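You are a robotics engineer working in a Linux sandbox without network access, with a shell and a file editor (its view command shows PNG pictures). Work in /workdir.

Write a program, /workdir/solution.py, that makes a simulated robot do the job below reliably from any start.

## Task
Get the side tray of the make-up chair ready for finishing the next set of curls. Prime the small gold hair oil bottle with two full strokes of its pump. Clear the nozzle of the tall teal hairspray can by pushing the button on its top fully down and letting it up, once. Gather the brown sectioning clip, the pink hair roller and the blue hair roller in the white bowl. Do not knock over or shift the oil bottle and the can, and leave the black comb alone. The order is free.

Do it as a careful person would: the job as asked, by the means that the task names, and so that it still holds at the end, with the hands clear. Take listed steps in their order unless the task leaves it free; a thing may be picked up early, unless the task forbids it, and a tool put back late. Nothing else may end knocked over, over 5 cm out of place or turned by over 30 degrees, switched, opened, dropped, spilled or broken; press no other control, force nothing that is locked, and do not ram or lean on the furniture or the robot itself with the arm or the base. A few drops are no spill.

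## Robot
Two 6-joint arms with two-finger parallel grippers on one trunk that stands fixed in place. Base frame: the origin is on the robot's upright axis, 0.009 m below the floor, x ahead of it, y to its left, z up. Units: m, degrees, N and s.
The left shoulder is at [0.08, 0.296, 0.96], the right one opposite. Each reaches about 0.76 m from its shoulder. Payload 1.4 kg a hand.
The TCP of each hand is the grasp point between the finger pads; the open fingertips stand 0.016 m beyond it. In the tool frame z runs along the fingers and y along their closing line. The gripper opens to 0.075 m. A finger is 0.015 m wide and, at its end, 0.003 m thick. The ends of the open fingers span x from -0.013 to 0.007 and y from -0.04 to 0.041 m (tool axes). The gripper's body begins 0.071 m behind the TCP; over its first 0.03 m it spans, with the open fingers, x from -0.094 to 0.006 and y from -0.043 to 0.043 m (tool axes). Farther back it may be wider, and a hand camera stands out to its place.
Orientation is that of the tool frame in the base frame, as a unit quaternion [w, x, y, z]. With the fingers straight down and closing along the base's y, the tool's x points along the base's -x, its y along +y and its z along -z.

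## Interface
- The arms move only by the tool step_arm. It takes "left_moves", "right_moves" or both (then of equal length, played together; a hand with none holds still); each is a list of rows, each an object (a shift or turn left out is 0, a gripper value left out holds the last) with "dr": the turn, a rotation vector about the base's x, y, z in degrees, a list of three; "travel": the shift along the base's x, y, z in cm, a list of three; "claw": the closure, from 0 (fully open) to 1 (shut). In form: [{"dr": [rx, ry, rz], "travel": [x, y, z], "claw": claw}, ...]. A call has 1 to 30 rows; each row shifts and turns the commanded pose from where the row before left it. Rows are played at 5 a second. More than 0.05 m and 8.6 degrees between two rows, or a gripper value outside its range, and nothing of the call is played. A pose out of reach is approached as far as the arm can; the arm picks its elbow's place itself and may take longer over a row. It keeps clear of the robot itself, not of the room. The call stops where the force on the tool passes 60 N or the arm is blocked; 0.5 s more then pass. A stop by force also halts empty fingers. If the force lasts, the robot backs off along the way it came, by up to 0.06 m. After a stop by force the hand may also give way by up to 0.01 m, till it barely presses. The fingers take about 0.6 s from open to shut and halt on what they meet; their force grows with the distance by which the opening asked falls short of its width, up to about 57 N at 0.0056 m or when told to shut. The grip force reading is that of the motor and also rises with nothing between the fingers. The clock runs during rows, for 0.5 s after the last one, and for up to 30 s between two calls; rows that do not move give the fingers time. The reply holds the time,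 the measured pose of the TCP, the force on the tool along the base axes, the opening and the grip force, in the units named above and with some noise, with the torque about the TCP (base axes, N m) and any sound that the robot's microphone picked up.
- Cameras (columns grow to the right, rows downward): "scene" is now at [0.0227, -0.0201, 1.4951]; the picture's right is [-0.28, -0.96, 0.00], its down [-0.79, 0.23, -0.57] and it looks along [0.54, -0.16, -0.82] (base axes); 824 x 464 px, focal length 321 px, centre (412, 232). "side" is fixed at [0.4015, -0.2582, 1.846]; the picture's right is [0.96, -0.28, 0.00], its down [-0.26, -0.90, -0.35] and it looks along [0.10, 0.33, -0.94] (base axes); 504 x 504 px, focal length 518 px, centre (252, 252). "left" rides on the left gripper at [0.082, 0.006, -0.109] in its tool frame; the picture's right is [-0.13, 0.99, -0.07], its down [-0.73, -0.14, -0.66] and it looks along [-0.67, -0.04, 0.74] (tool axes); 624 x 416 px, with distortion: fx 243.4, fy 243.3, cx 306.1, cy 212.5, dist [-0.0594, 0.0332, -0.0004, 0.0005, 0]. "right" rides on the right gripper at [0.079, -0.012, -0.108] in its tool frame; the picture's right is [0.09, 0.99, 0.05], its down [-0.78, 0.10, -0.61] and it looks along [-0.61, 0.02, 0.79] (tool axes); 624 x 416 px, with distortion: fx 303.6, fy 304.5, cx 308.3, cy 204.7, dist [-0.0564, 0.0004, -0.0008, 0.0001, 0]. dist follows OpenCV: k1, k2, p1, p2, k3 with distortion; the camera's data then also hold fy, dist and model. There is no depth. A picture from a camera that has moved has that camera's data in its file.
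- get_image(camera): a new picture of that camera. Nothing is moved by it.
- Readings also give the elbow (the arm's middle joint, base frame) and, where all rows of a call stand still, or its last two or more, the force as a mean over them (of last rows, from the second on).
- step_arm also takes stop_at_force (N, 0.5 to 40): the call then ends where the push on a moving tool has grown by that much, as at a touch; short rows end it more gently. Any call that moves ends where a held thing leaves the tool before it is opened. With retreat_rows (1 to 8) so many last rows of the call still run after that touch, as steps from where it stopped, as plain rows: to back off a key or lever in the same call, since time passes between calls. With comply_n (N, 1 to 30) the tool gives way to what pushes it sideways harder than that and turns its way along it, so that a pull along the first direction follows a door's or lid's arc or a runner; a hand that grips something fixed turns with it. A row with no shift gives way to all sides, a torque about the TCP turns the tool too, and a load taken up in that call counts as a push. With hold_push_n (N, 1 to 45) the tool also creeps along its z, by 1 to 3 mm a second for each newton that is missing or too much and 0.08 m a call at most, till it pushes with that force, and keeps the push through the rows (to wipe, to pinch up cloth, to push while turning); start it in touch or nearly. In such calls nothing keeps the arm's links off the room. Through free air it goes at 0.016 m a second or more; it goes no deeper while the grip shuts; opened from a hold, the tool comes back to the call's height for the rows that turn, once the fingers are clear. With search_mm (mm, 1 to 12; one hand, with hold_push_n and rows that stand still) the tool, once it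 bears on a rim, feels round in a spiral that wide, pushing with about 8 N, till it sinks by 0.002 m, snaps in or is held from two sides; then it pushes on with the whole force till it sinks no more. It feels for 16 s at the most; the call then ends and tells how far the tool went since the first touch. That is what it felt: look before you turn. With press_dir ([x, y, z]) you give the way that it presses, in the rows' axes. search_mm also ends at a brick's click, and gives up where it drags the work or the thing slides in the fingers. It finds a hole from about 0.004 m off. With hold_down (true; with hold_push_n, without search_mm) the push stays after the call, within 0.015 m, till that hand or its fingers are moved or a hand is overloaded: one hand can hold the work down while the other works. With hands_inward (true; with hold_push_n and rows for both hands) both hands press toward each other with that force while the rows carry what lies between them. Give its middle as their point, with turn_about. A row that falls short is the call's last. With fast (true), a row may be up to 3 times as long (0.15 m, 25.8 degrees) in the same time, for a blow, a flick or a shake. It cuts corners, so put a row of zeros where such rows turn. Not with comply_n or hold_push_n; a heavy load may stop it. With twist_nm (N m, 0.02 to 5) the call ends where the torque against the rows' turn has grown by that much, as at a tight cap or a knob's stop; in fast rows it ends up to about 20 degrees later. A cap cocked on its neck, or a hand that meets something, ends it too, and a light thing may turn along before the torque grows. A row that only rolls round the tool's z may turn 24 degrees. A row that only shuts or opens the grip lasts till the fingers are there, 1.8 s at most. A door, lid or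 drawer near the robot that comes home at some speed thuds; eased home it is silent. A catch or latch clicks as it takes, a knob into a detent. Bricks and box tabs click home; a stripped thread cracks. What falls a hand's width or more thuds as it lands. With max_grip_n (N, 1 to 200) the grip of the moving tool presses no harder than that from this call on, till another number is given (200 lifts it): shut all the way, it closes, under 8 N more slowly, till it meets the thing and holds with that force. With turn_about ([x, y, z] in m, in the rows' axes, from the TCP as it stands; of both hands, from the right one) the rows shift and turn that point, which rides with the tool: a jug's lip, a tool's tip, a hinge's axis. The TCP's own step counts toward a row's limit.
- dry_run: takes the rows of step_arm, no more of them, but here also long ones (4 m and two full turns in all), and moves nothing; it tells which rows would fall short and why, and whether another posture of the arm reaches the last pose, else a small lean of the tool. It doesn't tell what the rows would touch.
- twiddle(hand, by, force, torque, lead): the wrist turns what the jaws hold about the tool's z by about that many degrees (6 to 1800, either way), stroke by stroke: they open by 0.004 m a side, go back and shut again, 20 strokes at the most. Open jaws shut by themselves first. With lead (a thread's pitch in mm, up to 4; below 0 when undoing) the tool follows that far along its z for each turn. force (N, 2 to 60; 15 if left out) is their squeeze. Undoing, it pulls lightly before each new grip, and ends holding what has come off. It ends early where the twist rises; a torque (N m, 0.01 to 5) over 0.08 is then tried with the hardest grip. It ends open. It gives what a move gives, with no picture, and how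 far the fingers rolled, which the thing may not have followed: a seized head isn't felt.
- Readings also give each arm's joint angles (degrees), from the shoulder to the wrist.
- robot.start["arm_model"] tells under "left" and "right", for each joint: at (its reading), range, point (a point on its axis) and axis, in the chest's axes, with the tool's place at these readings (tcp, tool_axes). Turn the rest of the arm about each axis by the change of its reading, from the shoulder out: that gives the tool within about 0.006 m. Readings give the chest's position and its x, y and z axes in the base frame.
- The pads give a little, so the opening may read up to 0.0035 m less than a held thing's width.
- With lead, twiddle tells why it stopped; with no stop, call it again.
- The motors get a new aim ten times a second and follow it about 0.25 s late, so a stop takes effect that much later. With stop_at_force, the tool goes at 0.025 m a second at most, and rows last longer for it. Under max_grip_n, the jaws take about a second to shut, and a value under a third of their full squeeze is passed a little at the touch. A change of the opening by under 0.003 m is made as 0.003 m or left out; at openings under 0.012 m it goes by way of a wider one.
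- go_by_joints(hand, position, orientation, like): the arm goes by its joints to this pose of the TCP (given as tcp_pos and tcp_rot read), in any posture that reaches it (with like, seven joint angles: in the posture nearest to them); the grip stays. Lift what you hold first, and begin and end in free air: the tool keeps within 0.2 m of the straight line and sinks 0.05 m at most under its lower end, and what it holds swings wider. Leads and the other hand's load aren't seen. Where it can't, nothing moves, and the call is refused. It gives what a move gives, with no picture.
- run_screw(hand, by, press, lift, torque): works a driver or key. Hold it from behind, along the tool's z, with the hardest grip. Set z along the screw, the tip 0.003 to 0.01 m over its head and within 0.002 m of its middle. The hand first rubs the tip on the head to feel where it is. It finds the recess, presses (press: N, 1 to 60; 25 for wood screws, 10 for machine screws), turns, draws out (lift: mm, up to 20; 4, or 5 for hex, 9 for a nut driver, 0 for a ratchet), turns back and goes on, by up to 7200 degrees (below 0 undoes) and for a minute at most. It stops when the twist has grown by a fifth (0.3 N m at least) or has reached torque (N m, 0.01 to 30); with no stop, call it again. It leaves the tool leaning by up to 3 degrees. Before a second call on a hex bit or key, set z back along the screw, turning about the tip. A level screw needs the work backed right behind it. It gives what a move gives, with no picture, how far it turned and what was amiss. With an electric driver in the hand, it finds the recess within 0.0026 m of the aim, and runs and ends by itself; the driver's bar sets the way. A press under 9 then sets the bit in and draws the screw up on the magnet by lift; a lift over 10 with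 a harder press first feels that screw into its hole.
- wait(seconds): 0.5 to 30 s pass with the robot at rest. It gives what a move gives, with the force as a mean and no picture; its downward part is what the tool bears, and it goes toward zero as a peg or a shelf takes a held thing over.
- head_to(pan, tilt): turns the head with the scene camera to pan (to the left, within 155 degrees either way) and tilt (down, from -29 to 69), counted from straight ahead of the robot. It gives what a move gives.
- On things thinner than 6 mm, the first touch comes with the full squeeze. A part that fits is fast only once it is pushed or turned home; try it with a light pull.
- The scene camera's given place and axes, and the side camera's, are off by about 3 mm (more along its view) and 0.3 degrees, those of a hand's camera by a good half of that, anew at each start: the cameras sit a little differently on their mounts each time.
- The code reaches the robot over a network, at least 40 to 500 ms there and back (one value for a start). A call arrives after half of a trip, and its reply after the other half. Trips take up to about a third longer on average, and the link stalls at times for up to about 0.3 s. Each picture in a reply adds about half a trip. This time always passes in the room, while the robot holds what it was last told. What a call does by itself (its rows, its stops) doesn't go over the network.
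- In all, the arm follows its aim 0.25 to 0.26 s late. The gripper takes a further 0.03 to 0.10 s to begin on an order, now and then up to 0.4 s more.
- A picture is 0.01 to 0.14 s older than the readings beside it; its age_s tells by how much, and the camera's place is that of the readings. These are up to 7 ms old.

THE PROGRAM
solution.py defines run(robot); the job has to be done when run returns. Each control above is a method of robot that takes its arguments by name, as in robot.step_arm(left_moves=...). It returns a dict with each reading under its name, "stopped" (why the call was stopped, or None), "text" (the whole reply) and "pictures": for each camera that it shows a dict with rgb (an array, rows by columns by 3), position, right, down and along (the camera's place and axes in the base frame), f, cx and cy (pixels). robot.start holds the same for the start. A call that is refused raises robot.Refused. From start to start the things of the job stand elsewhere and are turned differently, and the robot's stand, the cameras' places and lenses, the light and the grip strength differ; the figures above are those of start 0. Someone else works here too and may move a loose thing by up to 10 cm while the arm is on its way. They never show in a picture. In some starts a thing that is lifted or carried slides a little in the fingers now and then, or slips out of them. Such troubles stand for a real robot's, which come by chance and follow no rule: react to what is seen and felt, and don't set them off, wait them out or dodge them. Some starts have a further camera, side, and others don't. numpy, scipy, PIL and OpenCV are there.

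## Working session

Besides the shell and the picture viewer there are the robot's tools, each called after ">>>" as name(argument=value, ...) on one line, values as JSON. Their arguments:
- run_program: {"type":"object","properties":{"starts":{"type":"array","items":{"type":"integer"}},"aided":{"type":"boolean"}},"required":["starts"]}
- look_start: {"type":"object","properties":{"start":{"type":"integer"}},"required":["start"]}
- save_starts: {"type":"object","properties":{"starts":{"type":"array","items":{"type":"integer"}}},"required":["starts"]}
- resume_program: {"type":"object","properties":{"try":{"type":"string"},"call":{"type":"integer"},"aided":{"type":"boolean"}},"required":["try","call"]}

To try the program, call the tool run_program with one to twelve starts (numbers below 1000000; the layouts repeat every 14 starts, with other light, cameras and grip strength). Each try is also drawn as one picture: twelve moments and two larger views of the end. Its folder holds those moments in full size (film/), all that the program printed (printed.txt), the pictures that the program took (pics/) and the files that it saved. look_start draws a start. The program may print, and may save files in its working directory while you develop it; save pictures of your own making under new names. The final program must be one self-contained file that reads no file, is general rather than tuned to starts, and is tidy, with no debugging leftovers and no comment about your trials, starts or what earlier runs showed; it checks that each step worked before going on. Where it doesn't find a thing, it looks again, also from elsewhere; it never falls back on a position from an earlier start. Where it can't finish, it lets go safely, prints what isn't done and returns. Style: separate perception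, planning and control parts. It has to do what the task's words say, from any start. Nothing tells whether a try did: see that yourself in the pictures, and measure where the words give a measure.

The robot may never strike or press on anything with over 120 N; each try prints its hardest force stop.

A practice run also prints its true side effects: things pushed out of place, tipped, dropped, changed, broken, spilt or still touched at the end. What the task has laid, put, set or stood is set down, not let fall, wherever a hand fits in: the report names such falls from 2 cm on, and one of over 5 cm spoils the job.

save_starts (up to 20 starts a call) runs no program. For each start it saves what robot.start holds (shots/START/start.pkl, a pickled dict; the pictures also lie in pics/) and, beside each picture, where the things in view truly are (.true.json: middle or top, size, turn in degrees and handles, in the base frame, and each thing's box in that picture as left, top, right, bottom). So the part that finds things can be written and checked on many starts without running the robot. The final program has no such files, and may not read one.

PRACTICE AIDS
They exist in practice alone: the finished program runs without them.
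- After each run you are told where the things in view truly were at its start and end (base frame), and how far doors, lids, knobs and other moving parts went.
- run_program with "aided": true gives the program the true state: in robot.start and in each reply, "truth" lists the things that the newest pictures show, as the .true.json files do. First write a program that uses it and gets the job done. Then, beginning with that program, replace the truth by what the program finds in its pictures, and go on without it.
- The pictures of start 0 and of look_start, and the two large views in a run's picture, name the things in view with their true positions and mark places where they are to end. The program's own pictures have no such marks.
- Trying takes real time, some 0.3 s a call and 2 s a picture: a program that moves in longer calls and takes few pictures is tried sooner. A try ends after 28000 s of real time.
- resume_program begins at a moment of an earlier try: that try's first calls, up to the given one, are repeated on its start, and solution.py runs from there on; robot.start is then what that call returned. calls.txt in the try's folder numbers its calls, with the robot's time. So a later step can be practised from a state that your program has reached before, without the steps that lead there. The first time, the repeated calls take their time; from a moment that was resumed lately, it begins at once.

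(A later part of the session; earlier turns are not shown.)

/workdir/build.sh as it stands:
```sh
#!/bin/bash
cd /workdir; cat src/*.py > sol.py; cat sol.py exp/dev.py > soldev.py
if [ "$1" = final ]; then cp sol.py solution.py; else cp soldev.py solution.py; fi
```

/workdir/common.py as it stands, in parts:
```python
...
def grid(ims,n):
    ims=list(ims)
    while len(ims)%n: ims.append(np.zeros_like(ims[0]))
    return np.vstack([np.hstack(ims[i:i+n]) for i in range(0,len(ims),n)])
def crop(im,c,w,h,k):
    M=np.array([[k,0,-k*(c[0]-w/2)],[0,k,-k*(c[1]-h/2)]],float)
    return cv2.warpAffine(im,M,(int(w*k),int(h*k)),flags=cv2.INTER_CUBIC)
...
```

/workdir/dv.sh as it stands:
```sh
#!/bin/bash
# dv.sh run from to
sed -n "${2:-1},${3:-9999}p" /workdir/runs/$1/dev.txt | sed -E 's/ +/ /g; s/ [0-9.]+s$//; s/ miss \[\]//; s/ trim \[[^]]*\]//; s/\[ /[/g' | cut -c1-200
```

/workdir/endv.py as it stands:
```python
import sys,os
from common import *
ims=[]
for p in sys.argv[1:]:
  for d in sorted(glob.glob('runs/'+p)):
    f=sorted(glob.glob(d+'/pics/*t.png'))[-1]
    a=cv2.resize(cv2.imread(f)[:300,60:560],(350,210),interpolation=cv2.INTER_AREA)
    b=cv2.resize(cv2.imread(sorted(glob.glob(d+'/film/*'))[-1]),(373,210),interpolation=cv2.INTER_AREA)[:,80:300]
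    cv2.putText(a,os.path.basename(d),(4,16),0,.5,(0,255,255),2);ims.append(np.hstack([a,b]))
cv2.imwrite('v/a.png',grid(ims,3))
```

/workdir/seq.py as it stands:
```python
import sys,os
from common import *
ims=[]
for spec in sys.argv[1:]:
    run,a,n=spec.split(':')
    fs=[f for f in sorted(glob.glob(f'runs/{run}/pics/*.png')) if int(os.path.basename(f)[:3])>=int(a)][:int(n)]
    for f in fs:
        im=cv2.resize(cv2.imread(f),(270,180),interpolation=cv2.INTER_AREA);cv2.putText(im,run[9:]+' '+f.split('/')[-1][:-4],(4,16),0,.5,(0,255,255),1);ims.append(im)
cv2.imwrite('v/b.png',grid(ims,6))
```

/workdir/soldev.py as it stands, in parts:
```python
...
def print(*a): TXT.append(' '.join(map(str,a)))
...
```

>>> run_program(starts=[224,225,226,227,228,229,230], aided=false)

```text
start 224: the program ran to its end; ended at 321 s after 132 calls; force stops 0; side effects: none; picture: runs/047_start224/film.png
truly, at the start (base frame, m): oil pump middle [0.682, -0.103, 0.908], slid to -0.0 (shut 0.0, open 0.007); teal hairspray button middle [0.703, -0.042, 1.014], slid to -0.0 (shut 0.0, open 0.003); sectioning clip middle [0.514, 0.134, 0.784], turned 90.0 degrees; tint bowl middle [0.579, 0.017, 0.808], turned 97.0 degrees; small hair roller middle [0.475, 0.063, 0.791], turned 97.0 degrees; medium hair roller middle [0.419, 0.121, 0.795], turned 97.0 degrees; brown clip jaw middle [0.525, 0.135, 0.784], turned to -0.0 degrees (shut 0.0, open 32.0); tail comb middle [0.632, 0.129, 0.779], turned 137.0 degrees; hair oil bottle middle [0.68, -0.105, 0.836], turned 127.0 degrees; firm hold hairspray can middle [0.703, -0.042, 0.891], turned 69.0 degrees
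truly, at the end (base frame, m): oil pump middle [0.682, -0.103, 0.908], slid to -0.0 (shut 0.0, open 0.007); teal hairspray button middle [0.703, -0.042, 1.014], slid to -0.0 (shut 0.0, open 0.003); sectioning clip middle [0.581, 0.025, 0.803], turned -12.0 degrees; tint bowl middle [0.579, 0.017, 0.808], turned 97.0 degrees; small hair roller middle [0.583, 0.039, 0.795], turned 166.0 degrees; medium hair roller middle [0.574, -0.002, 0.799], turned -11.0 degrees
truly, parts that move: oil pump slides from 0 (shut) to 7 (open) mm: -0 at the start, -0 to 7 on the way, -0 at the end; teal hairspray button slides from 0 (shut) to 3 (open) mm: -0 at the start, -0 to 3 on the way, -0 at the end; brown clip jaw turns from 0 (shut) to 32 (open) degrees: -0 at the start, -0 to -0 on the way, -0 at the end
The tray is ready.

start 225: the program ran to its end; ended at 301 s after 129 calls; force stops 0; side effects: none; picture: runs/047_start225/film.png
truly, at the start (base frame, m): oil pump middle [0.659, -0.279, 0.907], slid to -0.0 (shut 0.0, open 0.007); teal hairspray button middle [0.68, -0.218, 1.014], slid to -0.0 (shut 0.0, open 0.003); sectioning clip middle [0.491, -0.01, 0.783], turned 142.0 degrees; tint bowl middle [0.556, -0.159, 0.807], turned 97.0 degrees; small hair roller middle [0.452, -0.113, 0.79], turned 97.0 degrees; medium hair roller middle [0.396, -0.054, 0.794], turned 97.0 degrees; hair oil bottle middle [0.657, -0.281, 0.836], turned 127.0 degrees; firm hold hairspray can middle [0.68, -0.218, 0.89], turned 69.0 degrees; brown clip jaw middle [0.497, 0.0, 0.783], turned to -0.0 degrees (shut 0.0, open 32.0); tail comb middle [0.61, -0.047, 0.779], turned 137.0 degrees
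truly, at the end (base frame, m): oil pump middle [0.656, -0.278, 0.907], slid to -0.0 (shut 0.0, open 0.007); teal hairspray button middle [0.68, -0.218, 1.014], slid to -0.0 (shut 0.0, open 0.003); sectioning clip middle [0.555, -0.162, 0.803], turned -111.0 degrees; tint bowl middle [0.554, -0.161, 0.807], turned 98.0 degrees; small hair roller middle [0.533, -0.155, 0.794], turned -104.0 degrees; medium hair roller middle [0.574, -0.167, 0.798], turned 73.0 degrees
truly, parts that move: oil pump slides from 0 (shut) to 7 (open) mm: -0 at the start, -0 to 7 on the way, -0 at the end; teal hairspray button slides from 0 (shut) to 3 (open) mm: -0 at the start, -0 to 3 on the way, -0 at the end; brown clip jaw turns from 0 (shut) to 32 (open) degrees: -0 at the start, -0 to -0 on the way, -0 at the end
The tray is ready.

start 226: the program ran to its end; ended at 266 s after 124 calls; force stops 0; side effects: none; picture: runs/047_start226/film.png
truly, at the start (base frame, m): oil pump middle [0.707, -0.054, 0.899], slid to -0.0 (shut 0.0, open 0.007); teal hairspray button middle [0.73, 0.006, 1.006], slid to -0.0 (shut 0.0, open 0.003); sectioning clip middle [0.568, 0.211, 0.776], turned 137.0 degrees; tint bowl middle [0.608, 0.069, 0.8], turned 96.0 degrees; small hair roller middle [0.504, 0.117, 0.783], turned 96.0 degrees; medium hair roller middle [0.45, 0.177, 0.787], turned 96.0 degrees; brown clip jaw middle [0.575, 0.22, 0.776], turned to -0.0 degrees (shut 0.0, open 32.0); tail comb middle [0.664, 0.179, 0.771], turned 136.0 degrees; hair oil bottle middle [0.706, -0.056, 0.828], turned 126.0 degrees; firm hold hairspray can middle [0.73, 0.006, 0.883], turned 68.0 degrees
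truly, at the end (base frame, m): oil pump middle [0.707, -0.054, 0.899], slid to -0.0 (shut 0.0, open 0.007); teal hairspray button middle [0.73, 0.006, 1.006], slid to -0.0 (shut 0.0, open 0.003); sectioning clip middle [0.603, 0.061, 0.802], turned 125.0 degrees; tint bowl middle [0.608, 0.069, 0.8], turned 95.0 degrees; small hair roller middle [0.593, 0.051, 0.787], turned 138.0 degrees; medium hair roller middle [0.627, 0.079, 0.791], turned 116.0 degrees
truly, parts that move: oil pump slides from 0 (shut) to 7 (open) mm: -0 at the start, -0 to 7 on the way, -0 at the end; teal hairspray button slides from 0 (shut) to 3 (open) mm: -0 at the start, -0 to 3 on the way, -0 at the end; brown clip jaw turns from 0 (shut) to 32 (open) degrees: -0 at the start, -0 to -0 on the way, -0 at the end
The tray is ready.

start 227: the program ran to its end; ended at 413 s after 182 calls; force stops 0; side effects: none; picture: runs/047_start227/film.png
truly, at the start (base frame, m): oil pump middle [0.562, -0.165, 0.889], slid to -0.0 (shut 0.0, open 0.007); teal hairspray button middle [0.621, -0.138, 0.996], slid to -0.0 (shut 0.0, open 0.003); sectioning clip middle [0.638, 0.147, 0.766], turned 69.0 degrees; tint bowl middle [0.578, -0.007, 0.789], turned 51.0 degrees; small hair roller middle [0.539, 0.1, 0.773], turned 51.0 degrees; medium hair roller middle [0.542, 0.18, 0.776], turned 51.0 degrees; hair oil bottle middle [0.56, -0.164, 0.818], turned 81.0 degrees; firm hold hairspray can middle [0.621, -0.138, 0.872], turned 23.0 degrees; brown clip jaw middle [0.649, 0.144, 0.766], turned to -0.0 degrees (shut 0.0, open 32.0); tail comb middle [0.695, 0.031, 0.761], turned 91.0 degrees
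truly, at the end (base frame, m): oil pump middle [0.561, -0.166, 0.889], slid to -0.0 (shut 0.0, open 0.007); teal hairspray button middle [0.621, -0.138, 0.996], slid to -0.0 (shut 0.0, open 0.003); sectioning clip middle [0.58, -0.006, 0.795], turned -168.0 degrees; tint bowl middle [0.578, -0.007, 0.789], turned 51.0 degrees; small hair roller middle [0.577, 0.015, 0.777], turned 3.0 degrees; medium hair roller middle [0.585, -0.027, 0.781], turned 17.0 degrees; hair oil bottle middle [0.559, -0.166, 0.818], turned 80.0 degrees
truly, parts that move: oil pump slides from 0 (shut) to 7 (open) mm: -0 at the start, -0 to 7 on the way, -0 at the end; teal hairspray button slides from 0 (shut) to 3 (open) mm: -0 at the start, -0 to 3 on the way, -0 at the end; brown clip jaw turns from 0 (shut) to 32 (open) degrees: -0 at the start, -0 to -0 on the way, -0 at the end
gather: the pink hair roller has moved
gather: stopped in row 7 (left hand): the held thing left the tool; the commanded pose is now the measured one
gather: the brown sectioning clip has moved
The tray is ready.

start 228: the program ran to its end; ended at 288 s after 138 calls; force stops 0; side effects: none; picture: runs/047_start228/film.png
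truly, at the start (base frame, m): oil pump middle [0.538, -0.392, 0.901], slid to -0.0 (shut 0.0, open 0.007); teal hairspray button middle [0.569, -0.336, 1.007], slid to -0.0 (shut 0.0, open 0.003); sectioning clip middle [0.407, -0.113, 0.777], turned 139.0 degrees; tint bowl middle [0.458, -0.256, 0.801], turned 87.0 degrees; small hair roller middle [0.363, -0.192, 0.784], turned 87.0 degrees; medium hair roller middle [0.319, -0.125, 0.788], turned 87.0 degrees; hair oil bottle middle [0.536, -0.393, 0.83], turned 117.0 degrees; brown clip jaw middle [0.413, -0.103, 0.777], turned to -0.0 degrees (shut 0.0, open 32.0)
truly, at the end (base frame, m): oil pump middle [0.538, -0.392, 0.901], slid to -0.0 (shut 0.0, open 0.007); teal hairspray button middle [0.569, -0.336, 1.007], slid to -0.0 (shut 0.0, open 0.003); sectioning clip middle [0.447, -0.255, 0.806], turned 76.0 degrees; tint bowl middle [0.459, -0.256, 0.801], turned 87.0 degrees; small hair roller middle [0.437, -0.253, 0.788], turned 78.0 degrees; medium hair roller middle [0.479, -0.263, 0.793], turned 73.0 degrees; brown clip jaw middle [0.457, -0.256, 0.8], turned to -0.0 degrees (shut 0.0, open 32.0); hair oil bottle middle [0.536, -0.393, 0.83], turned 117.0 degrees; firm hold hairspray can middle [0.569, -0.336, 0.884], turned 59.0 degrees
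truly, parts that move: oil pump slides from 0 (shut) to 7 (open) mm: -0 at the start, -0 to 5.6 on the way, -0 at the end; teal hairspray button slides from 0 (shut) to 3 (open) mm: -0 at the start, -0 to 3 on the way, -0 at the end; brown clip jaw turns from 0 (shut) to 32 (open) degrees: -0 at the start, -0 to -0 on the way, -0 at the end
The tray is ready.

start 229: the program ran to its end; ended at 269 s after 132 calls; force stops 0; side effects: none; picture: runs/047_start229/film.png
truly, at the start (base frame, m): oil pump middle [0.539, -0.058, 0.895], slid to -0.0 (shut 0.0, open 0.007); teal hairspray button middle [0.561, 0.002, 1.002], slid to -0.0 (shut 0.0, open 0.003); sectioning clip middle [0.372, 0.185, 0.771], turned -30.0 degrees; tint bowl middle [0.439, 0.065, 0.795], turned 95.0 degrees; small hair roller middle [0.337, 0.114, 0.778], turned 95.0 degrees; medium hair roller middle [0.283, 0.174, 0.782], turned 95.0 degrees; brown clip jaw middle [0.368, 0.175, 0.771], turned to -0.0 degrees (shut 0.0, open 32.0); tail comb middle [0.496, 0.175, 0.767], turned 135.0 degrees; hair oil bottle middle [0.537, -0.06, 0.824], turned 125.0 degrees; firm hold hairspray can middle [0.561, 0.002, 0.878], turned 67.0 degrees
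truly, at the end (base frame, m): oil pump middle [0.536, -0.059, 0.895], slid to -0.0 (shut 0.0, open 0.007); teal hairspray button middle [0.561, 0.002, 1.002], slid to -0.0 (shut 0.0, open 0.003); sectioning clip middle [0.437, 0.069, 0.792], turned -107.0 degrees; tint bowl middle [0.435, 0.068, 0.795], turned 90.0 degrees; small hair roller middle [0.417, 0.073, 0.783], turned 72.0 degrees; medium hair roller middle [0.456, 0.062, 0.786], turned 76.0 degrees; brown clip jaw middle [0.429, 0.07, 0.801], turned to -0.0 degrees (shut 0.0, open 32.0); tail comb middle [0.496, 0.175, 0.767], turned 135.0 degrees
truly, parts that move: oil pump slides from 0 (shut) to 7 (open) mm: -0 at the start, -0 to 7 on the way, -0 at the end; teal hairspray button slides from 0 (shut) to 3 (open) mm: -0 at the start, -0 to 3 on the way, -0 at the end; brown clip jaw turns from 0 (shut) to 32 (open) degrees: -0 at the start, -0 to -0 on the way, -0 at the end
The tray is ready.

start 230: the program ran to its end; ended at 285 s after 135 calls; force stops 0; side effects: none; picture: runs/047_start230/film.png
truly, at the start (base frame, m): oil pump middle [0.542, -0.338, 0.901], slid to -0.0 (shut 0.0, open 0.007); teal hairspray button middle [0.571, -0.281, 1.008], slid to -0.0 (shut 0.0, open 0.003); sectioning clip middle [0.419, -0.057, 0.778], turned -102.0 degrees; tint bowl middle [0.458, -0.204, 0.801], turned 88.0 degrees; small hair roller middle [0.362, -0.143, 0.785], turned 88.0 degrees; medium hair roller middle [0.315, -0.077, 0.788], turned 88.0 degrees; brown clip jaw middle [0.407, -0.056, 0.778], turned to -0.0 degrees (shut 0.0, open 32.0); hair oil bottle middle [0.54, -0.339, 0.83], turned 118.0 degrees
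truly, at the end (base frame, m): oil pump middle [0.54, -0.337, 0.901], slid to -0.0 (shut 0.0, open 0.007); teal hairspray button middle [0.571, -0.281, 1.008], slid to -0.0 (shut 0.0, open 0.003); sectioning clip middle [0.468, -0.208, 0.799], turned -101.0 degrees; tint bowl middle [0.459, -0.203, 0.801], turned 90.0 degrees; small hair roller middle [0.481, -0.21, 0.789], turned 73.0 degrees; medium hair roller middle [0.437, -0.2, 0.793], turned 82.0 degrees; brown clip jaw middle [0.457, -0.207, 0.801], turned to -0.0 degrees (shut 0.0, open 32.0); hair oil bottle middle [0.538, -0.339, 0.83], turned 119.0 degrees; firm hold hairspray can middle [0.571, -0.281, 0.885], turned 60.0 degrees
truly, parts that move: oil pump slides from 0 (shut) to 7 (open) mm: -0 at the start, -0 to 7 on the way, -0 at the end; teal hairspray button slides from 0 (shut) to 3 (open) mm: -0 at the start, -0 to 3 on the way, -0 at the end; brown clip jaw turns from 0 (shut) to 32 (open) degrees: -0 at the start, -0 to -0 on the way, -0 at the end
The tray is ready.
```

```bash
cd /workdir && python endv.py '047*'; grep go_by runs/047_start227/calls.txt; python seq.py 047_start227:95:36
```

```text
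148 319.4 s go_by_joints
```

View /workdir/v/a.png

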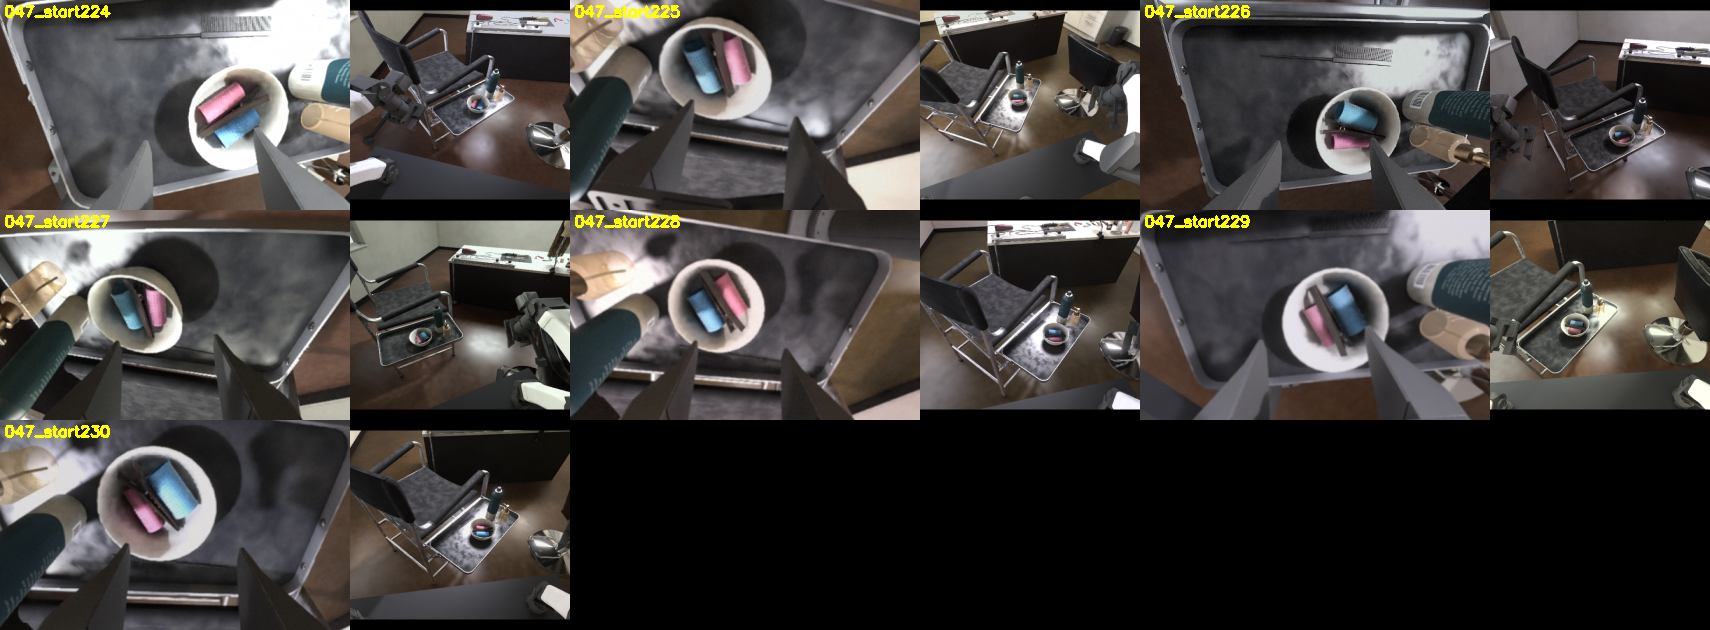

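View /workdir/v/b.png

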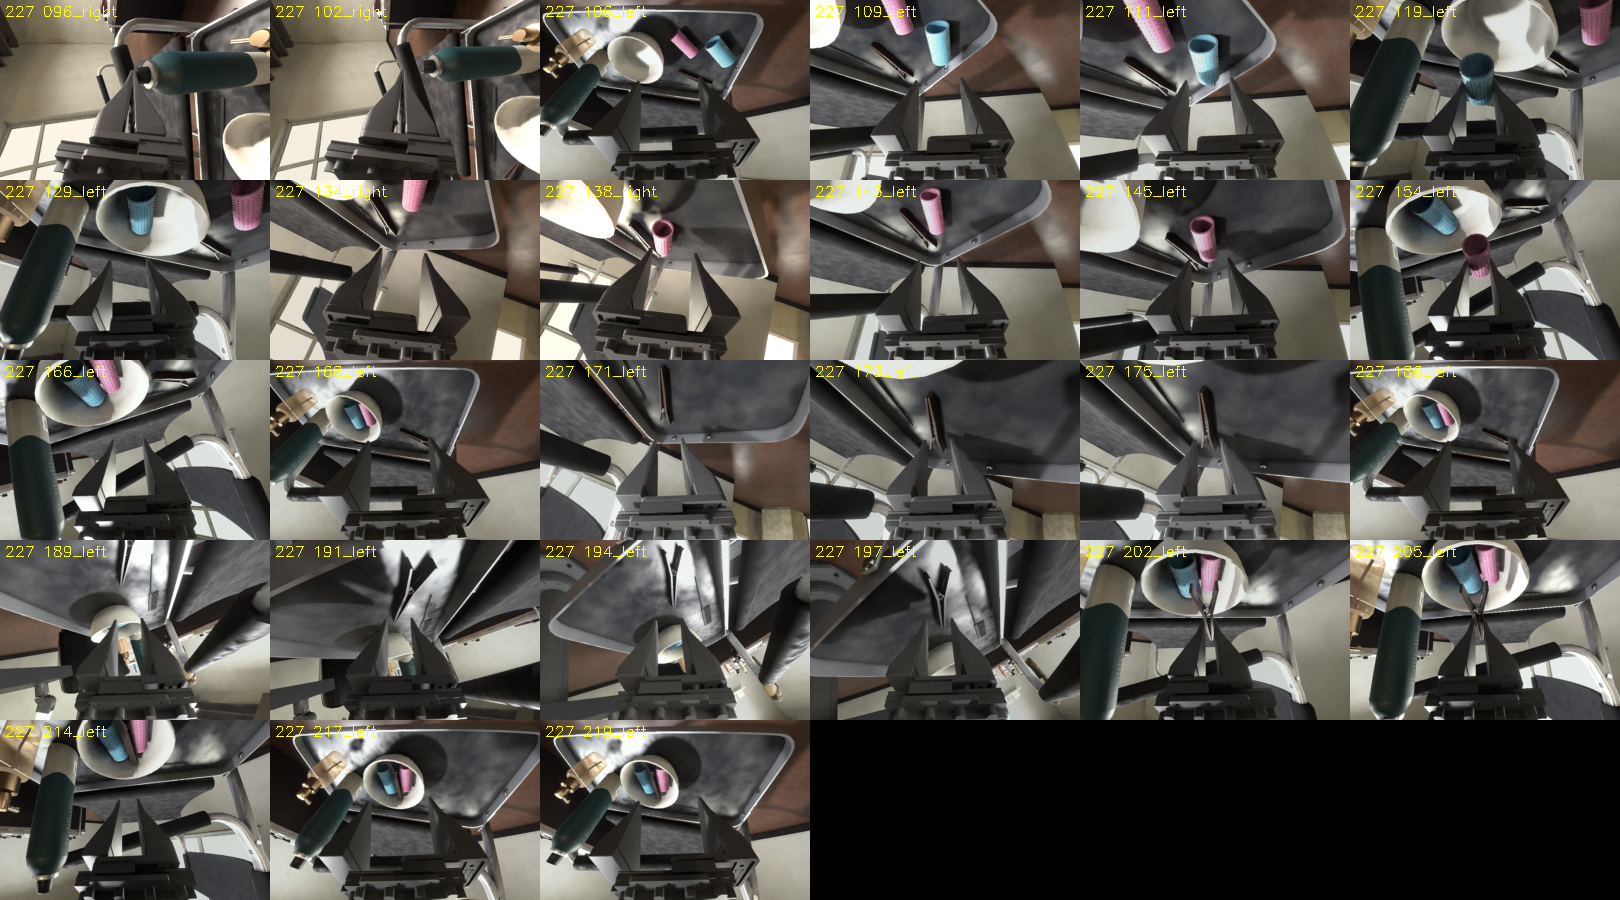

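```bash
cd /workdir && cp sol.py exp/final_a.py && ./build.sh && sed -n 100,182p src/10_shapes.py
```

```text
    tinted: np.ndarray = None   # points that show in that colour; white if there is none
    rods: tuple = ()            # capsules (end, end, radius) that enclose it
    lift: float = 0.0           # height of its frame over what it rests on
    yaws: tuple = (0.0,)        # turns that have to be tried in a search
    width: float = 0.0          # between the fingers
    telling_share: float = 0.5  # so much of its outline has to show to tell it from others
    bright_line: bool = False   # its outline is a bright line instead of an edge


TRAY_HALF = np.array([0.245, 0.130])
TRAY_CORNER = 0.031
TRAY_WALL = 0.0235
TRAY_HEIGHTS = np.arange(0.68, 0.89, 0.02)
# The chair's side next to the tray, as capsules in the tray's frame, and its backrest.
ARMREST = ((-0.165, 0.151, 0.134), (0.205, 0.151, 0.226), 0.024)
BACK_POST = ((-0.271, 0.151, 0.25), (-0.28, 0.151, 0.45), 0.024)
CHAIR_RODS = (ARMREST, BACK_POST,
              ((-0.25, 0.151, 0.15), (-0.165, 0.151, 0.134), 0.022),
              ((-0.26, 0.151, -0.1), (-0.268, 0.151, 0.25), 0.026),
              ((0.205, 0.151, 0.226), (0.268, 0.151, 0.21), 0.022),
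              ((0.272, 0.151, -0.1), (0.272, 0.151, 0.2), 0.022),
              ((-0.25, 0.146, 0.015), (0.25, 0.146, 0.015), 0.012))
BACKREST = ((-0.29, 0.43, 0.35), (0.03, 0.26, 0.12))
# The inside of the bowl, as heights by radius.
BOWL_RADII = np.array([0.0, 0.034, 0.045, 0.053, 0.060, 0.063, 0.065])
BOWL_HEIGHTS = np.array([0.005, 0.005, 0.011, 0.018, 0.031, 0.045, 0.060])


def tray_rim():
    corners = []
    for quarter, signs in enumerate([(1, 1), (-1, 1), (-1, -1), (1, -1)]):
        centre = np.append((TRAY_HALF - TRAY_CORNER) * signs, TRAY_WALL)
        angles = (quarter + np.linspace(0, 1, 7)) * np.pi / 2
        corners.extend(centre + TRAY_CORNER * heading(angles))
    return Wire(*along_lines(corners + corners[:1], 0.009))


def roller(name, radius, tint):
    half = 0.0315
    shape = Turned([(radius, -half, 14, 10), (radius, half, 14, 0)], turn(EY, np.pi / 2))
    tinted = xyz(*combinations(np.linspace(-0.026, 0.026, 5), [-0.6 * radius, 0.6 * radius], [0]))
    rods = (((radius / 2 - half, 0, 0), (half - radius / 2, 0, 0), radius + 0.001),)
    return Kind(name, shape, tint, tinted, rods, lift=radius + 0.001,
                yaws=tuple(np.arange(0, 180, 15) * DEG), width=2 * radius + 0.002)


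def sectioning_clip():
    half = [(-0.0535, -0.0028), (0.019, -0.0065), (0.0525, -0.0135), (0.0535, -0.0105),
            (0.024, -0.004)]
    shape = Prism(half + [(x, -y) for x, y in reversed(half)], 0.012, 0.008)
    plate = along_lines([(-0.05, 0.001, 0.006), (0.019, 0.005, 0.006), (0.052, 0.012, 0.006)],
                        0.008)[0]
    rods = (((-0.048, 0, 0), (0.02, 0, 0), 0.0065), ((0.02, 0, 0), (0.049, 0.008, 0), 0.0065),
            ((0.02, 0, 0), (0.049, -0.008, 0), 0.0065))
    return Kind("brown sectioning clip", shape, (0.12, -0.05),
                np.vstack([plate, plate * (1, -1, 1)]), rods, lift=0.0065,
                yaws=tuple(np.arange(0, 360, 6) * DEG), width=0.011, telling_share=0.85)


TRAY = Kind("tray", tray_rim(), rods=CHAIR_RODS, bright_line=True)
BLUE_ROLLER = roller("blue hair roller", 0.0165, (-0.25, 0.09))
PINK_ROLLER = roller("pink hair roller", 0.0125, (0.25, 0.09))
CLIP = sectioning_clip()
BOWL = Kind("white bowl",
            Vessel([(0.036, 0, 0, 2), (0.056, 0.015, 0, 4), (0.063, 0.03, 0, 4),
                    (0.066, 0.045, 0, 2), (0.068, 0.0595, 44, 0)]),
            tinted=0.05 * heading(np.arange(16) * np.pi / 8) + 0.05 * UP)
CAN = Kind("teal hairspray can",
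           Turned([(0.0274, 0, 16, 16), (0.0274, 0.2, 0, 2), (0.0262, 0.207, 0, 2),
                   (0.0214, 0.215, 0, 2), (0.0155, 0.2214, 0, 0), (0.017, 0.2215, 16, 2),
                   (0.017, 0.227, 16, 0), (0.0095, 0.2271, 0, 5), (0.0087, 0.2458, 12, 0)]),
           (-0.15, 0.0), xyz(0, 0, np.linspace(0.09, 0.2, 12)),
           (((0, 0, 0), (0, 0, 0.2), 0.028), ((0, 0, 0.2), (0, 0, 0.237), 0.011)))
BOTTLE = Kind("gold hair oil bottle",
              Turned([(0.023, 0, 16, 10), (0.0206, 0.0905, 12, 0), (0.0136, 0.094, 14, 6),
                      (0.0136, 0.1165, 20, 0), (0.0079, 0.1166, 0, 6), (0.0077, 0.140, 14, 0)]),
              (0.09, -0.16), xyz(0, 0, np.linspace(0.01, 0.12, 12)),
              (((0, 0, 0), (0, 0, 0.085), 0.024), ((0, 0, 0.09), (0, 0, 0.127), 0.015)))
STANDING = (CAN, BOTTLE, BOWL)
LOOSE = (BLUE_ROLLER, PINK_ROLLER, CLIP)
BULKY = (*STANDING, BLUE_ROLLER, PINK_ROLLER)       # can be told from as far off as the head
```

>>> run_program(starts=[227,213], aided=true)

```text
start 227: the program ran to its end; ended at 329 s after 145 calls; force stops 0; side effects: none; picture: runs/048_start227/film.png
truly, at the start (base frame, m): oil pump middle [0.562, -0.165, 0.889], slid to -0.0 (shut 0.0, open 0.007); teal hairspray button middle [0.621, -0.138, 0.996], slid to -0.0 (shut 0.0, open 0.003); sectioning clip middle [0.638, 0.147, 0.766], turned 69.0 degrees; tint bowl middle [0.578, -0.007, 0.789], turned 51.0 degrees; small hair roller middle [0.539, 0.1, 0.773], turned 51.0 degrees; medium hair roller middle [0.542, 0.18, 0.776], turned 51.0 degrees; hair oil bottle middle [0.56, -0.164, 0.818], turned 81.0 degrees; firm hold hairspray can middle [0.621, -0.138, 0.872], turned 23.0 degrees; brown clip jaw middle [0.649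, 0.144, 0.766], turned to -0.0 degrees (shut 0.0, open 32.0); tail comb middle [0.695, 0.031, 0.761], turned 91.0 degrees
truly, at the end (base frame, m): oil pump middle [0.561, -0.166, 0.889], slid to -0.0 (shut 0.0, open 0.007); teal hairspray button middle [0.621, -0.138, 0.996], slid to -0.0 (shut 0.0, open 0.003); sectioning clip middle [0.588, 0.016, 0.8], turned -17.0 degrees; tint bowl middle [0.578, -0.007, 0.789], turned 50.0 degrees; small hair roller middle [0.578, 0.0, 0.777], turned 6.0 degrees; medium hair roller middle [0.58, -0.031, 0.782], turned 6.0 degrees; hair oil bottle middle [0.559, -0.166, 0.818], turned 81.0 degrees
truly, parts that move: oil pump slides from 0 (shut) to 7 (open) mm: -0 at the start, -0 to 7 on the way, -0 at the end; teal hairspray button slides from 0 (shut) to 3 (open) mm: -0 at the start, -0 to 3 on the way, -0 at the end; brown clip jaw turns from 0 (shut) to 32 (open) degrees: -0 at the start, -0 to -0 on the way, -0 at the end
gather: the pink hair roller has moved
The tray is ready.

start 213: the program ran to its end; ended at 256 s after 129 calls; force stops 0; side effects: none; picture: runs/048_start213/film.png
truly, at the start (base frame, m): oil pump middle [0.562, -0.165, 0.889], slid to -0.0 (shut 0.0, open 0.007); teal hairspray button middle [0.621, -0.138, 0.996], slid to -0.0 (shut 0.0, open 0.003); sectioning clip middle [0.638, 0.147, 0.766], turned 69.0 degrees; tint bowl middle [0.578, -0.007, 0.789], turned 51.0 degrees; small hair roller middle [0.539, 0.1, 0.773], turned 51.0 degrees; medium hair roller middle [0.542, 0.18, 0.776], turned 51.0 degrees; hair oil bottle middle [0.56, -0.164, 0.818], turned 81.0 degrees; firm hold hairspray can middle [0.621, -0.138, 0.872], turned 23.0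 degrees; brown clip jaw middle [0.649, 0.144, 0.766], turned to -0.0 degrees (shut 0.0, open 32.0); tail comb middle [0.695, 0.031, 0.761], turned 91.0 degrees
truly, at the end (base frame, m): oil pump middle [0.562, -0.165, 0.889], slid to -0.0 (shut 0.0, open 0.007); teal hairspray button middle [0.621, -0.138, 0.996], slid to -0.0 (shut 0.0, open 0.003); sectioning clip middle [0.581, 0.002, 0.786], turned 10.0 degrees; tint bowl middle [0.578, -0.007, 0.789], turned 51.0 degrees; small hair roller middle [0.576, 0.016, 0.777], turned 7.0 degrees; medium hair roller middle [0.58, -0.029, 0.781], turned 8.0 degrees
truly, parts that move: oil pump slides from 0 (shut) to 7 (open) mm: -0 at the start, -0 to 7 on the way, -0 at the end; teal hairspray button slides from 0 (shut) to 3 (open) mm: -0 at the start, -0 to 3 on the way, -0 at the end; brown clip jaw turns from 0 (shut) to 32 (open) degrees: -0 at the start, -0 to -0 on the way, -0 at the end
The tray is ready.
```

```bash
cd /workdir && cp sol.py solution.py; for r in 048_start227 048_start213 044_start59 041_start59; do echo == $r; n=$(grep -n "opening 0.000 -> 0.0[01]" runs/$r/dev.txt | tail -1 | cut -d: -f1); ./dv.sh $r $((n-9)) $((n+8)) | cut -c1-150; done; echo; grep -h "opening 0.000 ->" runs/04*/dev.txt | awk '{print $5}' | sort -n | tr '\n' ' '
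python - <<'E'
from common import *
ims=[]
for f in ['047_start227/pics/173_left','047_start227/pics/175_left','042_start213/pics/151_left','042_start213/pics/168_left','042_start213/pics/176_left','047_start227/pics/197_left','047_start227/pics/205_left']:
    im=crop(cv2.imread(f'runs/{f}.png'),(290,190),160,240,2.4);im=(255*(im/255)**.6).astype(np.uint8);cv2.putText(im,f[9:],(4,16),0,.5,(0,255,255),1);ims.append(im)
cv2.imwrite('v/a.png',grid(ims,4))
E
```

```text
== 048_start227
 search clip 0.82 at [0.635 0.132 0.772] 72 true ([0.638, 0.147, 0.766], 69.0)
plan left cost 6.85 at [0.628 0.134 0.79 ] tilt 26 q [-15. 64. 55. 39. -12. -86.]
 #125 look l t=279 err [-0.8 0. 0.4 1. -2.2 -1.5] [1. -4. 8.] clip 0.80/1.0 tray 0.62/0.3
 search clip 0.78 at [0.634 0.138 0.772] 67 true ([0.638, 0.147, 0.766], 69.0)
plan left cost 7.66 at [0.63 0.136 0.79 ] tilt 26 q [-15. 64. 54. 39. -12. -86.]
 #126 settle [1.9 0.8 -0.9] F [-9.93, 2.4, 0.86]
 #127 look l t=284 err [-0.7 -0. 0.4 1.1 -2.1 -1.4] [2. -4. 8.] clip 0.73/1.0 tray 0.41/0.2
 search clip 0.70 at [0.633 0.132 0.772] 66 true ([0.638, 0.147, 0.766], 69.0)
 #128 settle [-1.2 -0. -0.2] F [-4.5, 1.41, 1.09]
 #129 opening 0.000 -> 0.0114 17.3 [0.637, 0.148, 0.766]
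plan left cost 5.20 at [0.575 0.012 0.832] tilt 29 q [-29. 64. 43. 42. -5. -12.]
 #132 look l t=300 err [-0.4 0.1 0.4 0.9 -2.1 -1.2] [1. -4. 7.] can 0.71/0.4 bot 0.76/0.7 bowl 0.85/0.9 blue 0.92/0.9 pink 0.83/0.7 tray 0.67/0.3
plan left cost 5.01 at [0.575 0.012 0.832] tilt 29 q [-30. 64. 43. 42. -5. -12.]
 #135 settle [-1.9 1.1 -4.8] F [8.96, -4.7, 0.48]
 #139 settle [-0.6 0.7 -0.7] F [3.21, -2.04, -0.66]
 #140 opening 0.020 -> 0.0205 0.0 [0.588, 0.016, 0.8]
 #142 look l t=319 err [-0.4 0.5 -0.2 1.2 -1.9 -1.1] [-0. -5. 6.] can 0.76/0.5 bot 0.82/1.0 bowl 0.87/0.9 blue 0.88/1.0 pink 0.72/1.0 clip 0.72/1.0 tr
plan left cost 0.53 at [0.509 0.056 0.933] tilt 21 q [-23. 45. 55. 59. 7. -30.]
== 048_start213
 search clip 0.77 at [0.639 0.145 0.771] 70 true ([0.638, 0.147, 0.766], 69.0)
plan left cost 7.11 at [0.633 0.147 0.789] tilt 26 q [-14. 63. 55. 38. -11. -83.]
 #107 look l t=208 err [-0.3 0.4 -0.3 1.3 -1.9 -1.2] [2. -4. 6.] clip 0.89/1.0 tray 0.65/0.3
 search clip 0.78 at [0.636 0.143 0.771] 68 true ([0.638, 0.147, 0.766], 69.0)
plan left cost 7.61 at [0.635 0.146 0.789] tilt 30 q [-16. 64. 54. 38. -19. -85.]
 #108 settle [-0.5 -0.2 -0.4] F [-8.57, 3.24, 0.53]
 #109 look l t=213 err [-0.1 0.3 -0.2 1.5 -1.8 -1.1] [2. -4. 6.] clip 0.87/1.0 tray 0.42/0.2
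 search clip 0.75 at [0.636 0.142 0.771] 66 true ([0.638, 0.147, 0.766], 69.0)
 #112 settle [-1.5 0.6 -1.6] F [0.78, -0.1, -0.03]
 #113 opening 0.000 -> 0.0118 12.5 [0.637, 0.148, 0.766]
plan left cost 5.02 at [0.572 -0.008 0.828] tilt 37 q [-34. 61. 52. 34. -18. -28.]
 #116 look l t=230 err [0.1 0.4 -0. 1.1 -1.8 -0.7] [2. -4. 6.] can 0.68/0.4 bot 0.17/0.2 bowl 0.96/0.9 blue 0.93/0.8 pink 0.65/0.8 tray 0.75/0.4
plan left cost 5.04 at [0.572 -0.007 0.83 ] tilt 37 q [-34. 61. 52. 34. -18. -28.]
 #118 settle [-0.9 1.3 -2.1] F [-8.52, 6.09, -0.82]
 #123 settle [-2. 1.4 -3. ] F [-1.21, 1.02, -0.99]
 #124 opening 0.020 -> 0.0196 0.0 [0.581, 0.002, 0.786]
 #126 look l t=247 err [-0. 0.4 -0.2 1.2 -1.9 -0.9] [2. -4. 6.] can 0.84/0.6 bot 0.65/0.4 bowl 0.97/0.8 blue 0.82/1.0 pink 0.73/0.9 clip 0.90/0.8 tray
plan left cost 0.52 at [0.511 0.06 0.932] tilt 21 q [-23. 45. 56. 58. 7. -31.]
== 044_start59
 search clip 0.65 at [0.632 0.148 0.769] 77 true ([0.638, 0.147, 0.766], 69.0)
plan left cost 7.05 at [0.628 0.149 0.785] tilt 26 q [-12. 73. 35. 58. 25. 91.]
 #114 look l t=280 err [-0.4 0.9 -0.9 1.5 -1.8 -0.9] [4. -0. 5.] bot 0.25/0.2 bowl 0.42/0.2 blue 0.67/0.4 clip 0.66/0.9 tray 0.96/0.6
 search clip 0.65 at [0.643 0.147 0.769] 69 true ([0.638, 0.147, 0.766], 69.0)
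plan left cost 7.75 at [0.637 0.149 0.787] tilt 30 q [-11. 67. 47. 47. 27. 101.]
 #117 settle [0.7 0.8 3. ] F [-4.49, 0.39, -1.62]
 #118 look l t=290 err [-0.7 0.9 -1.1 1.8 -1.8 -1. ] [5. 0. 4.] blue 0.30/0.2 clip 0.86/1.0 tray 0.88/0.5
 search clip 0.76 at [0.644 0.15 0.769] 70 true ([0.638, 0.147, 0.766], 69.0)
 #121 settle [-2.2 -0.5 -2.7] F [-9.63, 1.39, 1.5]
 #122 opening 0.000 -> 0.0112 18.8 [0.637, 0.148, 0.766]
plan left cost 5.14 at [0.587 0.005 0.826] tilt 37 q [-27. 59. 57. 27. 12. 15.]
 #125 look l t=311 err [-0.6 1.1 -1.1 1.5 -2.2 -1. ] [5. -0. 4.] can 0.26/0.2 bot 0.79/0.9 bowl 0.89/0.8 blue 0.90/0.6 pink 0.86/0.5 tray 0.74/0.4
plan left cost 4.77 at [0.588 0.004 0.824] tilt 37 q [-27. 59. 57. 27. 13. 15.]
 #128 settle [-1.6 -0.7 -0.7] F [5.14, -2.3, -1.32]
 #132 settle [-1.2 0.3 -2. ] F [5.06, -2.4, -0.77]
 #133 opening 0.020 -> 0.0202 0.1 [0.584, -0.001, 0.801]
 #135 look l t=332 err [-0.8 1.1 -0.8 1.1 -2.4 -1. ] [5. -0. 5.] can 0.29/0.2 bot 0.83/1.0 bowl 0.93/0.6 blue 0.73/1.0 pink 0.42/0.3 clip 0.90/0.5 tra
plan left cost 0.55 at [0.514 0.061 0.929] tilt 21 q [-23. 44. 56. 58. 8. -30.]
== 041_start59
 search clip 0.63 at [0.64 0.145 0.769] 62 true ([0.638, 0.147, 0.766], 69.0)
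plan left cost 6.92 at [0.631 0.138 0.785] tilt 26 q [-17. 72. 37. 52. -17. -79.]
 #147 look l t=336 err [-0.2 1.2 -1.2 1.1 -2.1 -0.7] [3. -1. 5.] clip 0.88/0.9 tray 0.58/0.3
 search clip 0.82 at [0.637 0.136 0.769] 69 true ([0.638, 0.147, 0.766], 69.0)
plan left cost 7.74 at [0.64 0.154 0.785] tilt 26 q [-14. 70. 40. 47. -13. -66.]
 #149 settle [-1.5 0.4 -1.3] F [-8.33, 1.77, 0.55]
 #150 look l t=343 err [-0.4 0.9 -1. 1.1 -1.9 -0.5] [4. -1. 4.] clip 0.79/0.9 tray 0.42/0.2
 search clip 0.71 at [0.642 0.144 0.769] 71 true ([0.638, 0.147, 0.766], 69.0)
 #153 settle [1.9 -0.7 -2.8] F [9.54, -2.62, 0.72]
 #154 opening 0.000 -> 0.0122 12.5 [0.633, 0.153, 0.766]
plan left cost 4.86 at [0.585 -0.009 0.823] tilt 37 q [-34. 65. 45. 37. -18. -28.]
 #157 look l t=363 err [-0.4 1. -0.9 1.2 -2.2 -0.7] [4. -0. 4.] can 0.91/0.5 bot 0.55/0.4 bowl 0.97/0.5 blue 0.83/0.6 pink 0.84/0.5 tray 0.69/0.4
plan left cost 4.79 at [0.584 -0.009 0.824] tilt 37 q [-34. 64. 46. 37. -18. -28.]
 #160 settle [0.2 -1.3 0.6] F [-0.56, 1.01, -1.54]
 #165 settle [2.9 -3.4 7.6] F [-1.98, 1.5, 0.55]
 #166 opening 0.020 -> 0.0202 0.1 [0.579, 0.006, 0.786]
 #168 look l t=384 err [-0.7 1.1 -0.7 1.4 -2.3 -1. ] [4. -0. 4.] can 0.87/0.7 bot 0.81/0.5 bowl 0.83/0.5 blue 0.75/0.5 pink 0.31/0.2 clip 0.45/0.8 tra
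 search clip 0.60 at [0.588 0.003 0.793] 7 true ([0.579, 0.006, 0.786], 8.0)

0.0 0.0 0.0 0.0 0.0 0.0 0.0003 0.0107 0.0112 0.0112 0.0113 0.0113 0.0113 0.0114 0.0115 0.0116 0.0116 0.0118 0.0118 0.0118 0.0118 0.0118 0.0118 0.0119 0.012 0.012 0.012 0.0122 0.0124 0.0266 0.0268 0.0269 0.027 0.027 0.027 0.027 0.027 0.0271 0.0272 0.0272 0.0272 0.0272 0.0272 0.0272 0.0272 0.0273 0.0273 0.0273 0.0274 0.0274 0.0278 0.0329 0.0343 0.0344 0.0344 0.0344 0.0344 0.0345 0.0346 0.0346 0.0346 0.0346 0.0346 0.0349 0.035 0.035 0.035 0.0351 0.0351 0.0352 0.0352 0.0353 0.0353 
```

View /workdir/v/a.png

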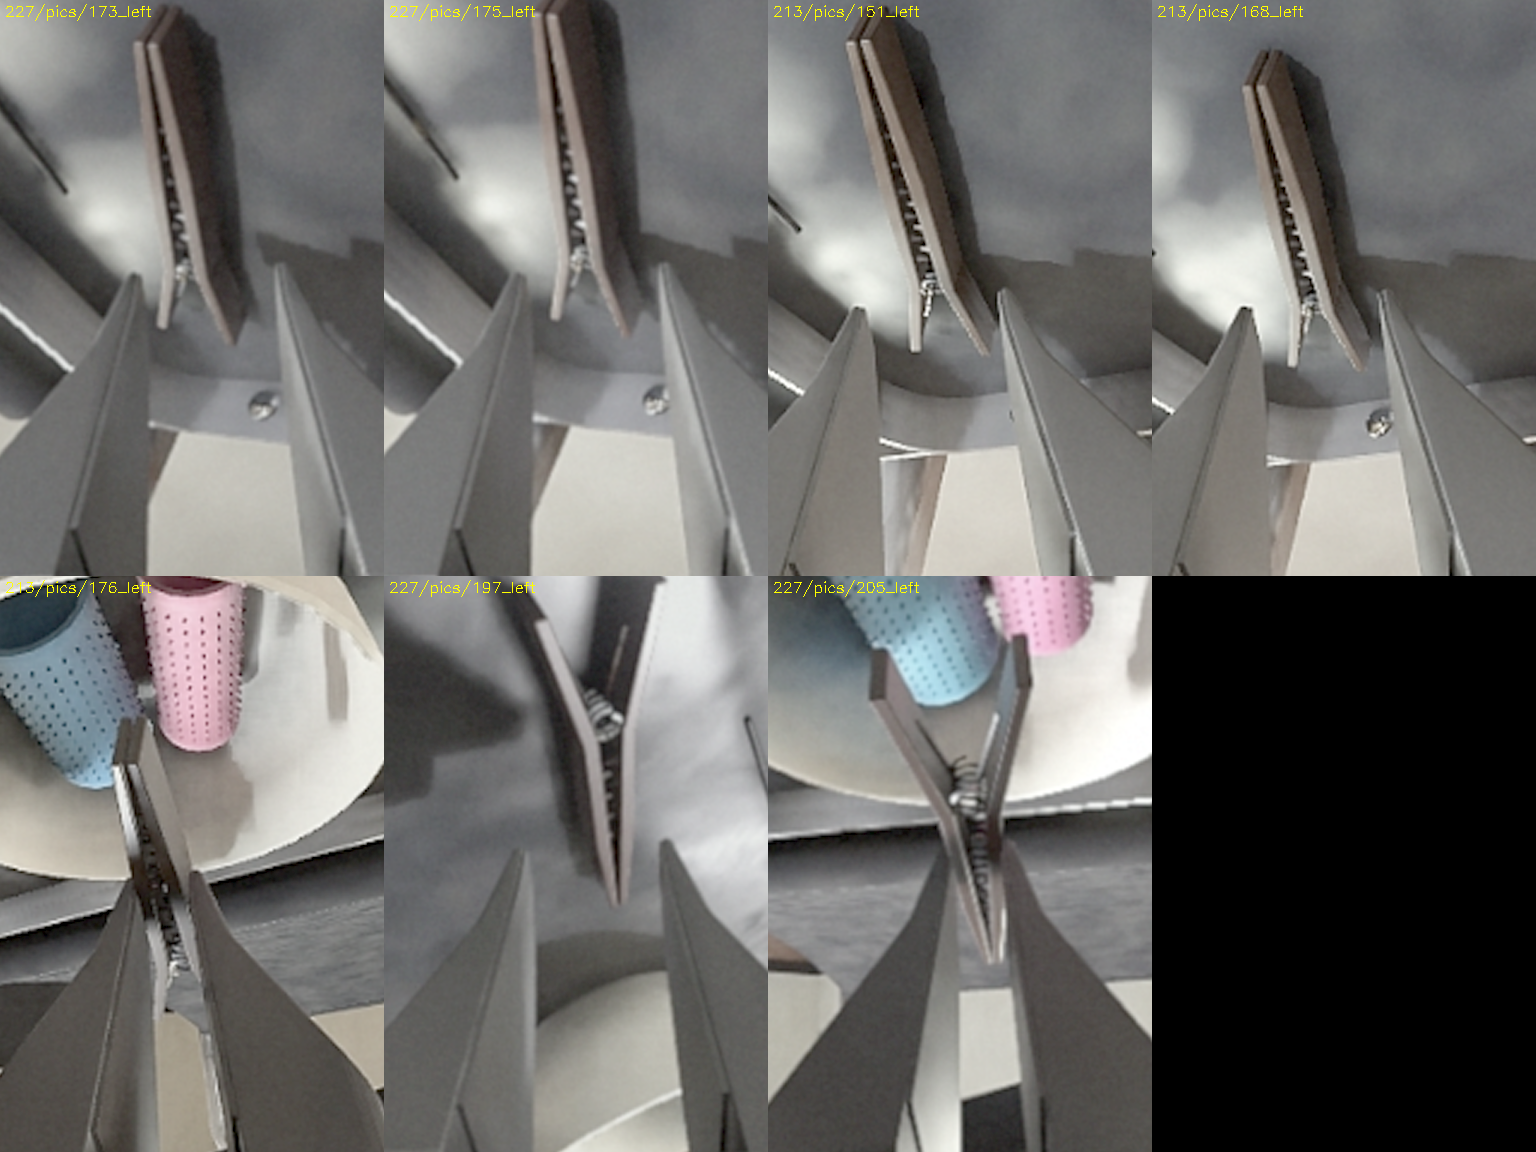

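```bash
cd /workdir && sed -n 141,149p runs/047_start227/calls.txt; sed -n 122,130p runs/042_start213/calls.txt; cat > solution.py <<'E'
import cv2
def run(robot):
    def show(o,name):
        p=robot.get_image(camera='left');cv2.imwrite(name+'.png',p['pictures']['left']['rgb'][:,:,::-1])
        print(name,o['left_tcp_pos'],o['left_tcp_rot'],o['left_grip_width'],o['left_finger_force'],[(t['centre'],t.get('yaw')) for t in p.get('truth',[]) if t['name']=='sectioning clip'],o.get('stopped'))
    show(robot.start,'g0')
    show(robot.step_arm(left_moves=[{'travel':[0,0,0]}]*3),'g1')
    show(robot.step_arm(left_moves=[{'travel':[0,0,.5]}]*4),'g2')
    show(robot.step_arm(left_moves=[{'travel':[0,0,.5]}]*4),'g3')
    raise SystemError('probe only')
E
```

```text
141 306.5 s step_arm
142 306.8 s get_image
143 309.7 s step_arm
144 311.2 s step_arm
145 313.0 s step_arm
146 315.9 s step_arm
147 318.4 s step_arm
148 319.4 s go_by_joints
149 321.0 s step_arm
122 233.2 s step_arm
123 233.2 s get_image
124 236.1 s step_arm
125 237.4 s step_arm
126 238.8 s step_arm
127 241.4 s step_arm
128 244.0 s step_arm
129 244.8 s go_by_joints
130 246.2 s step_arm
```

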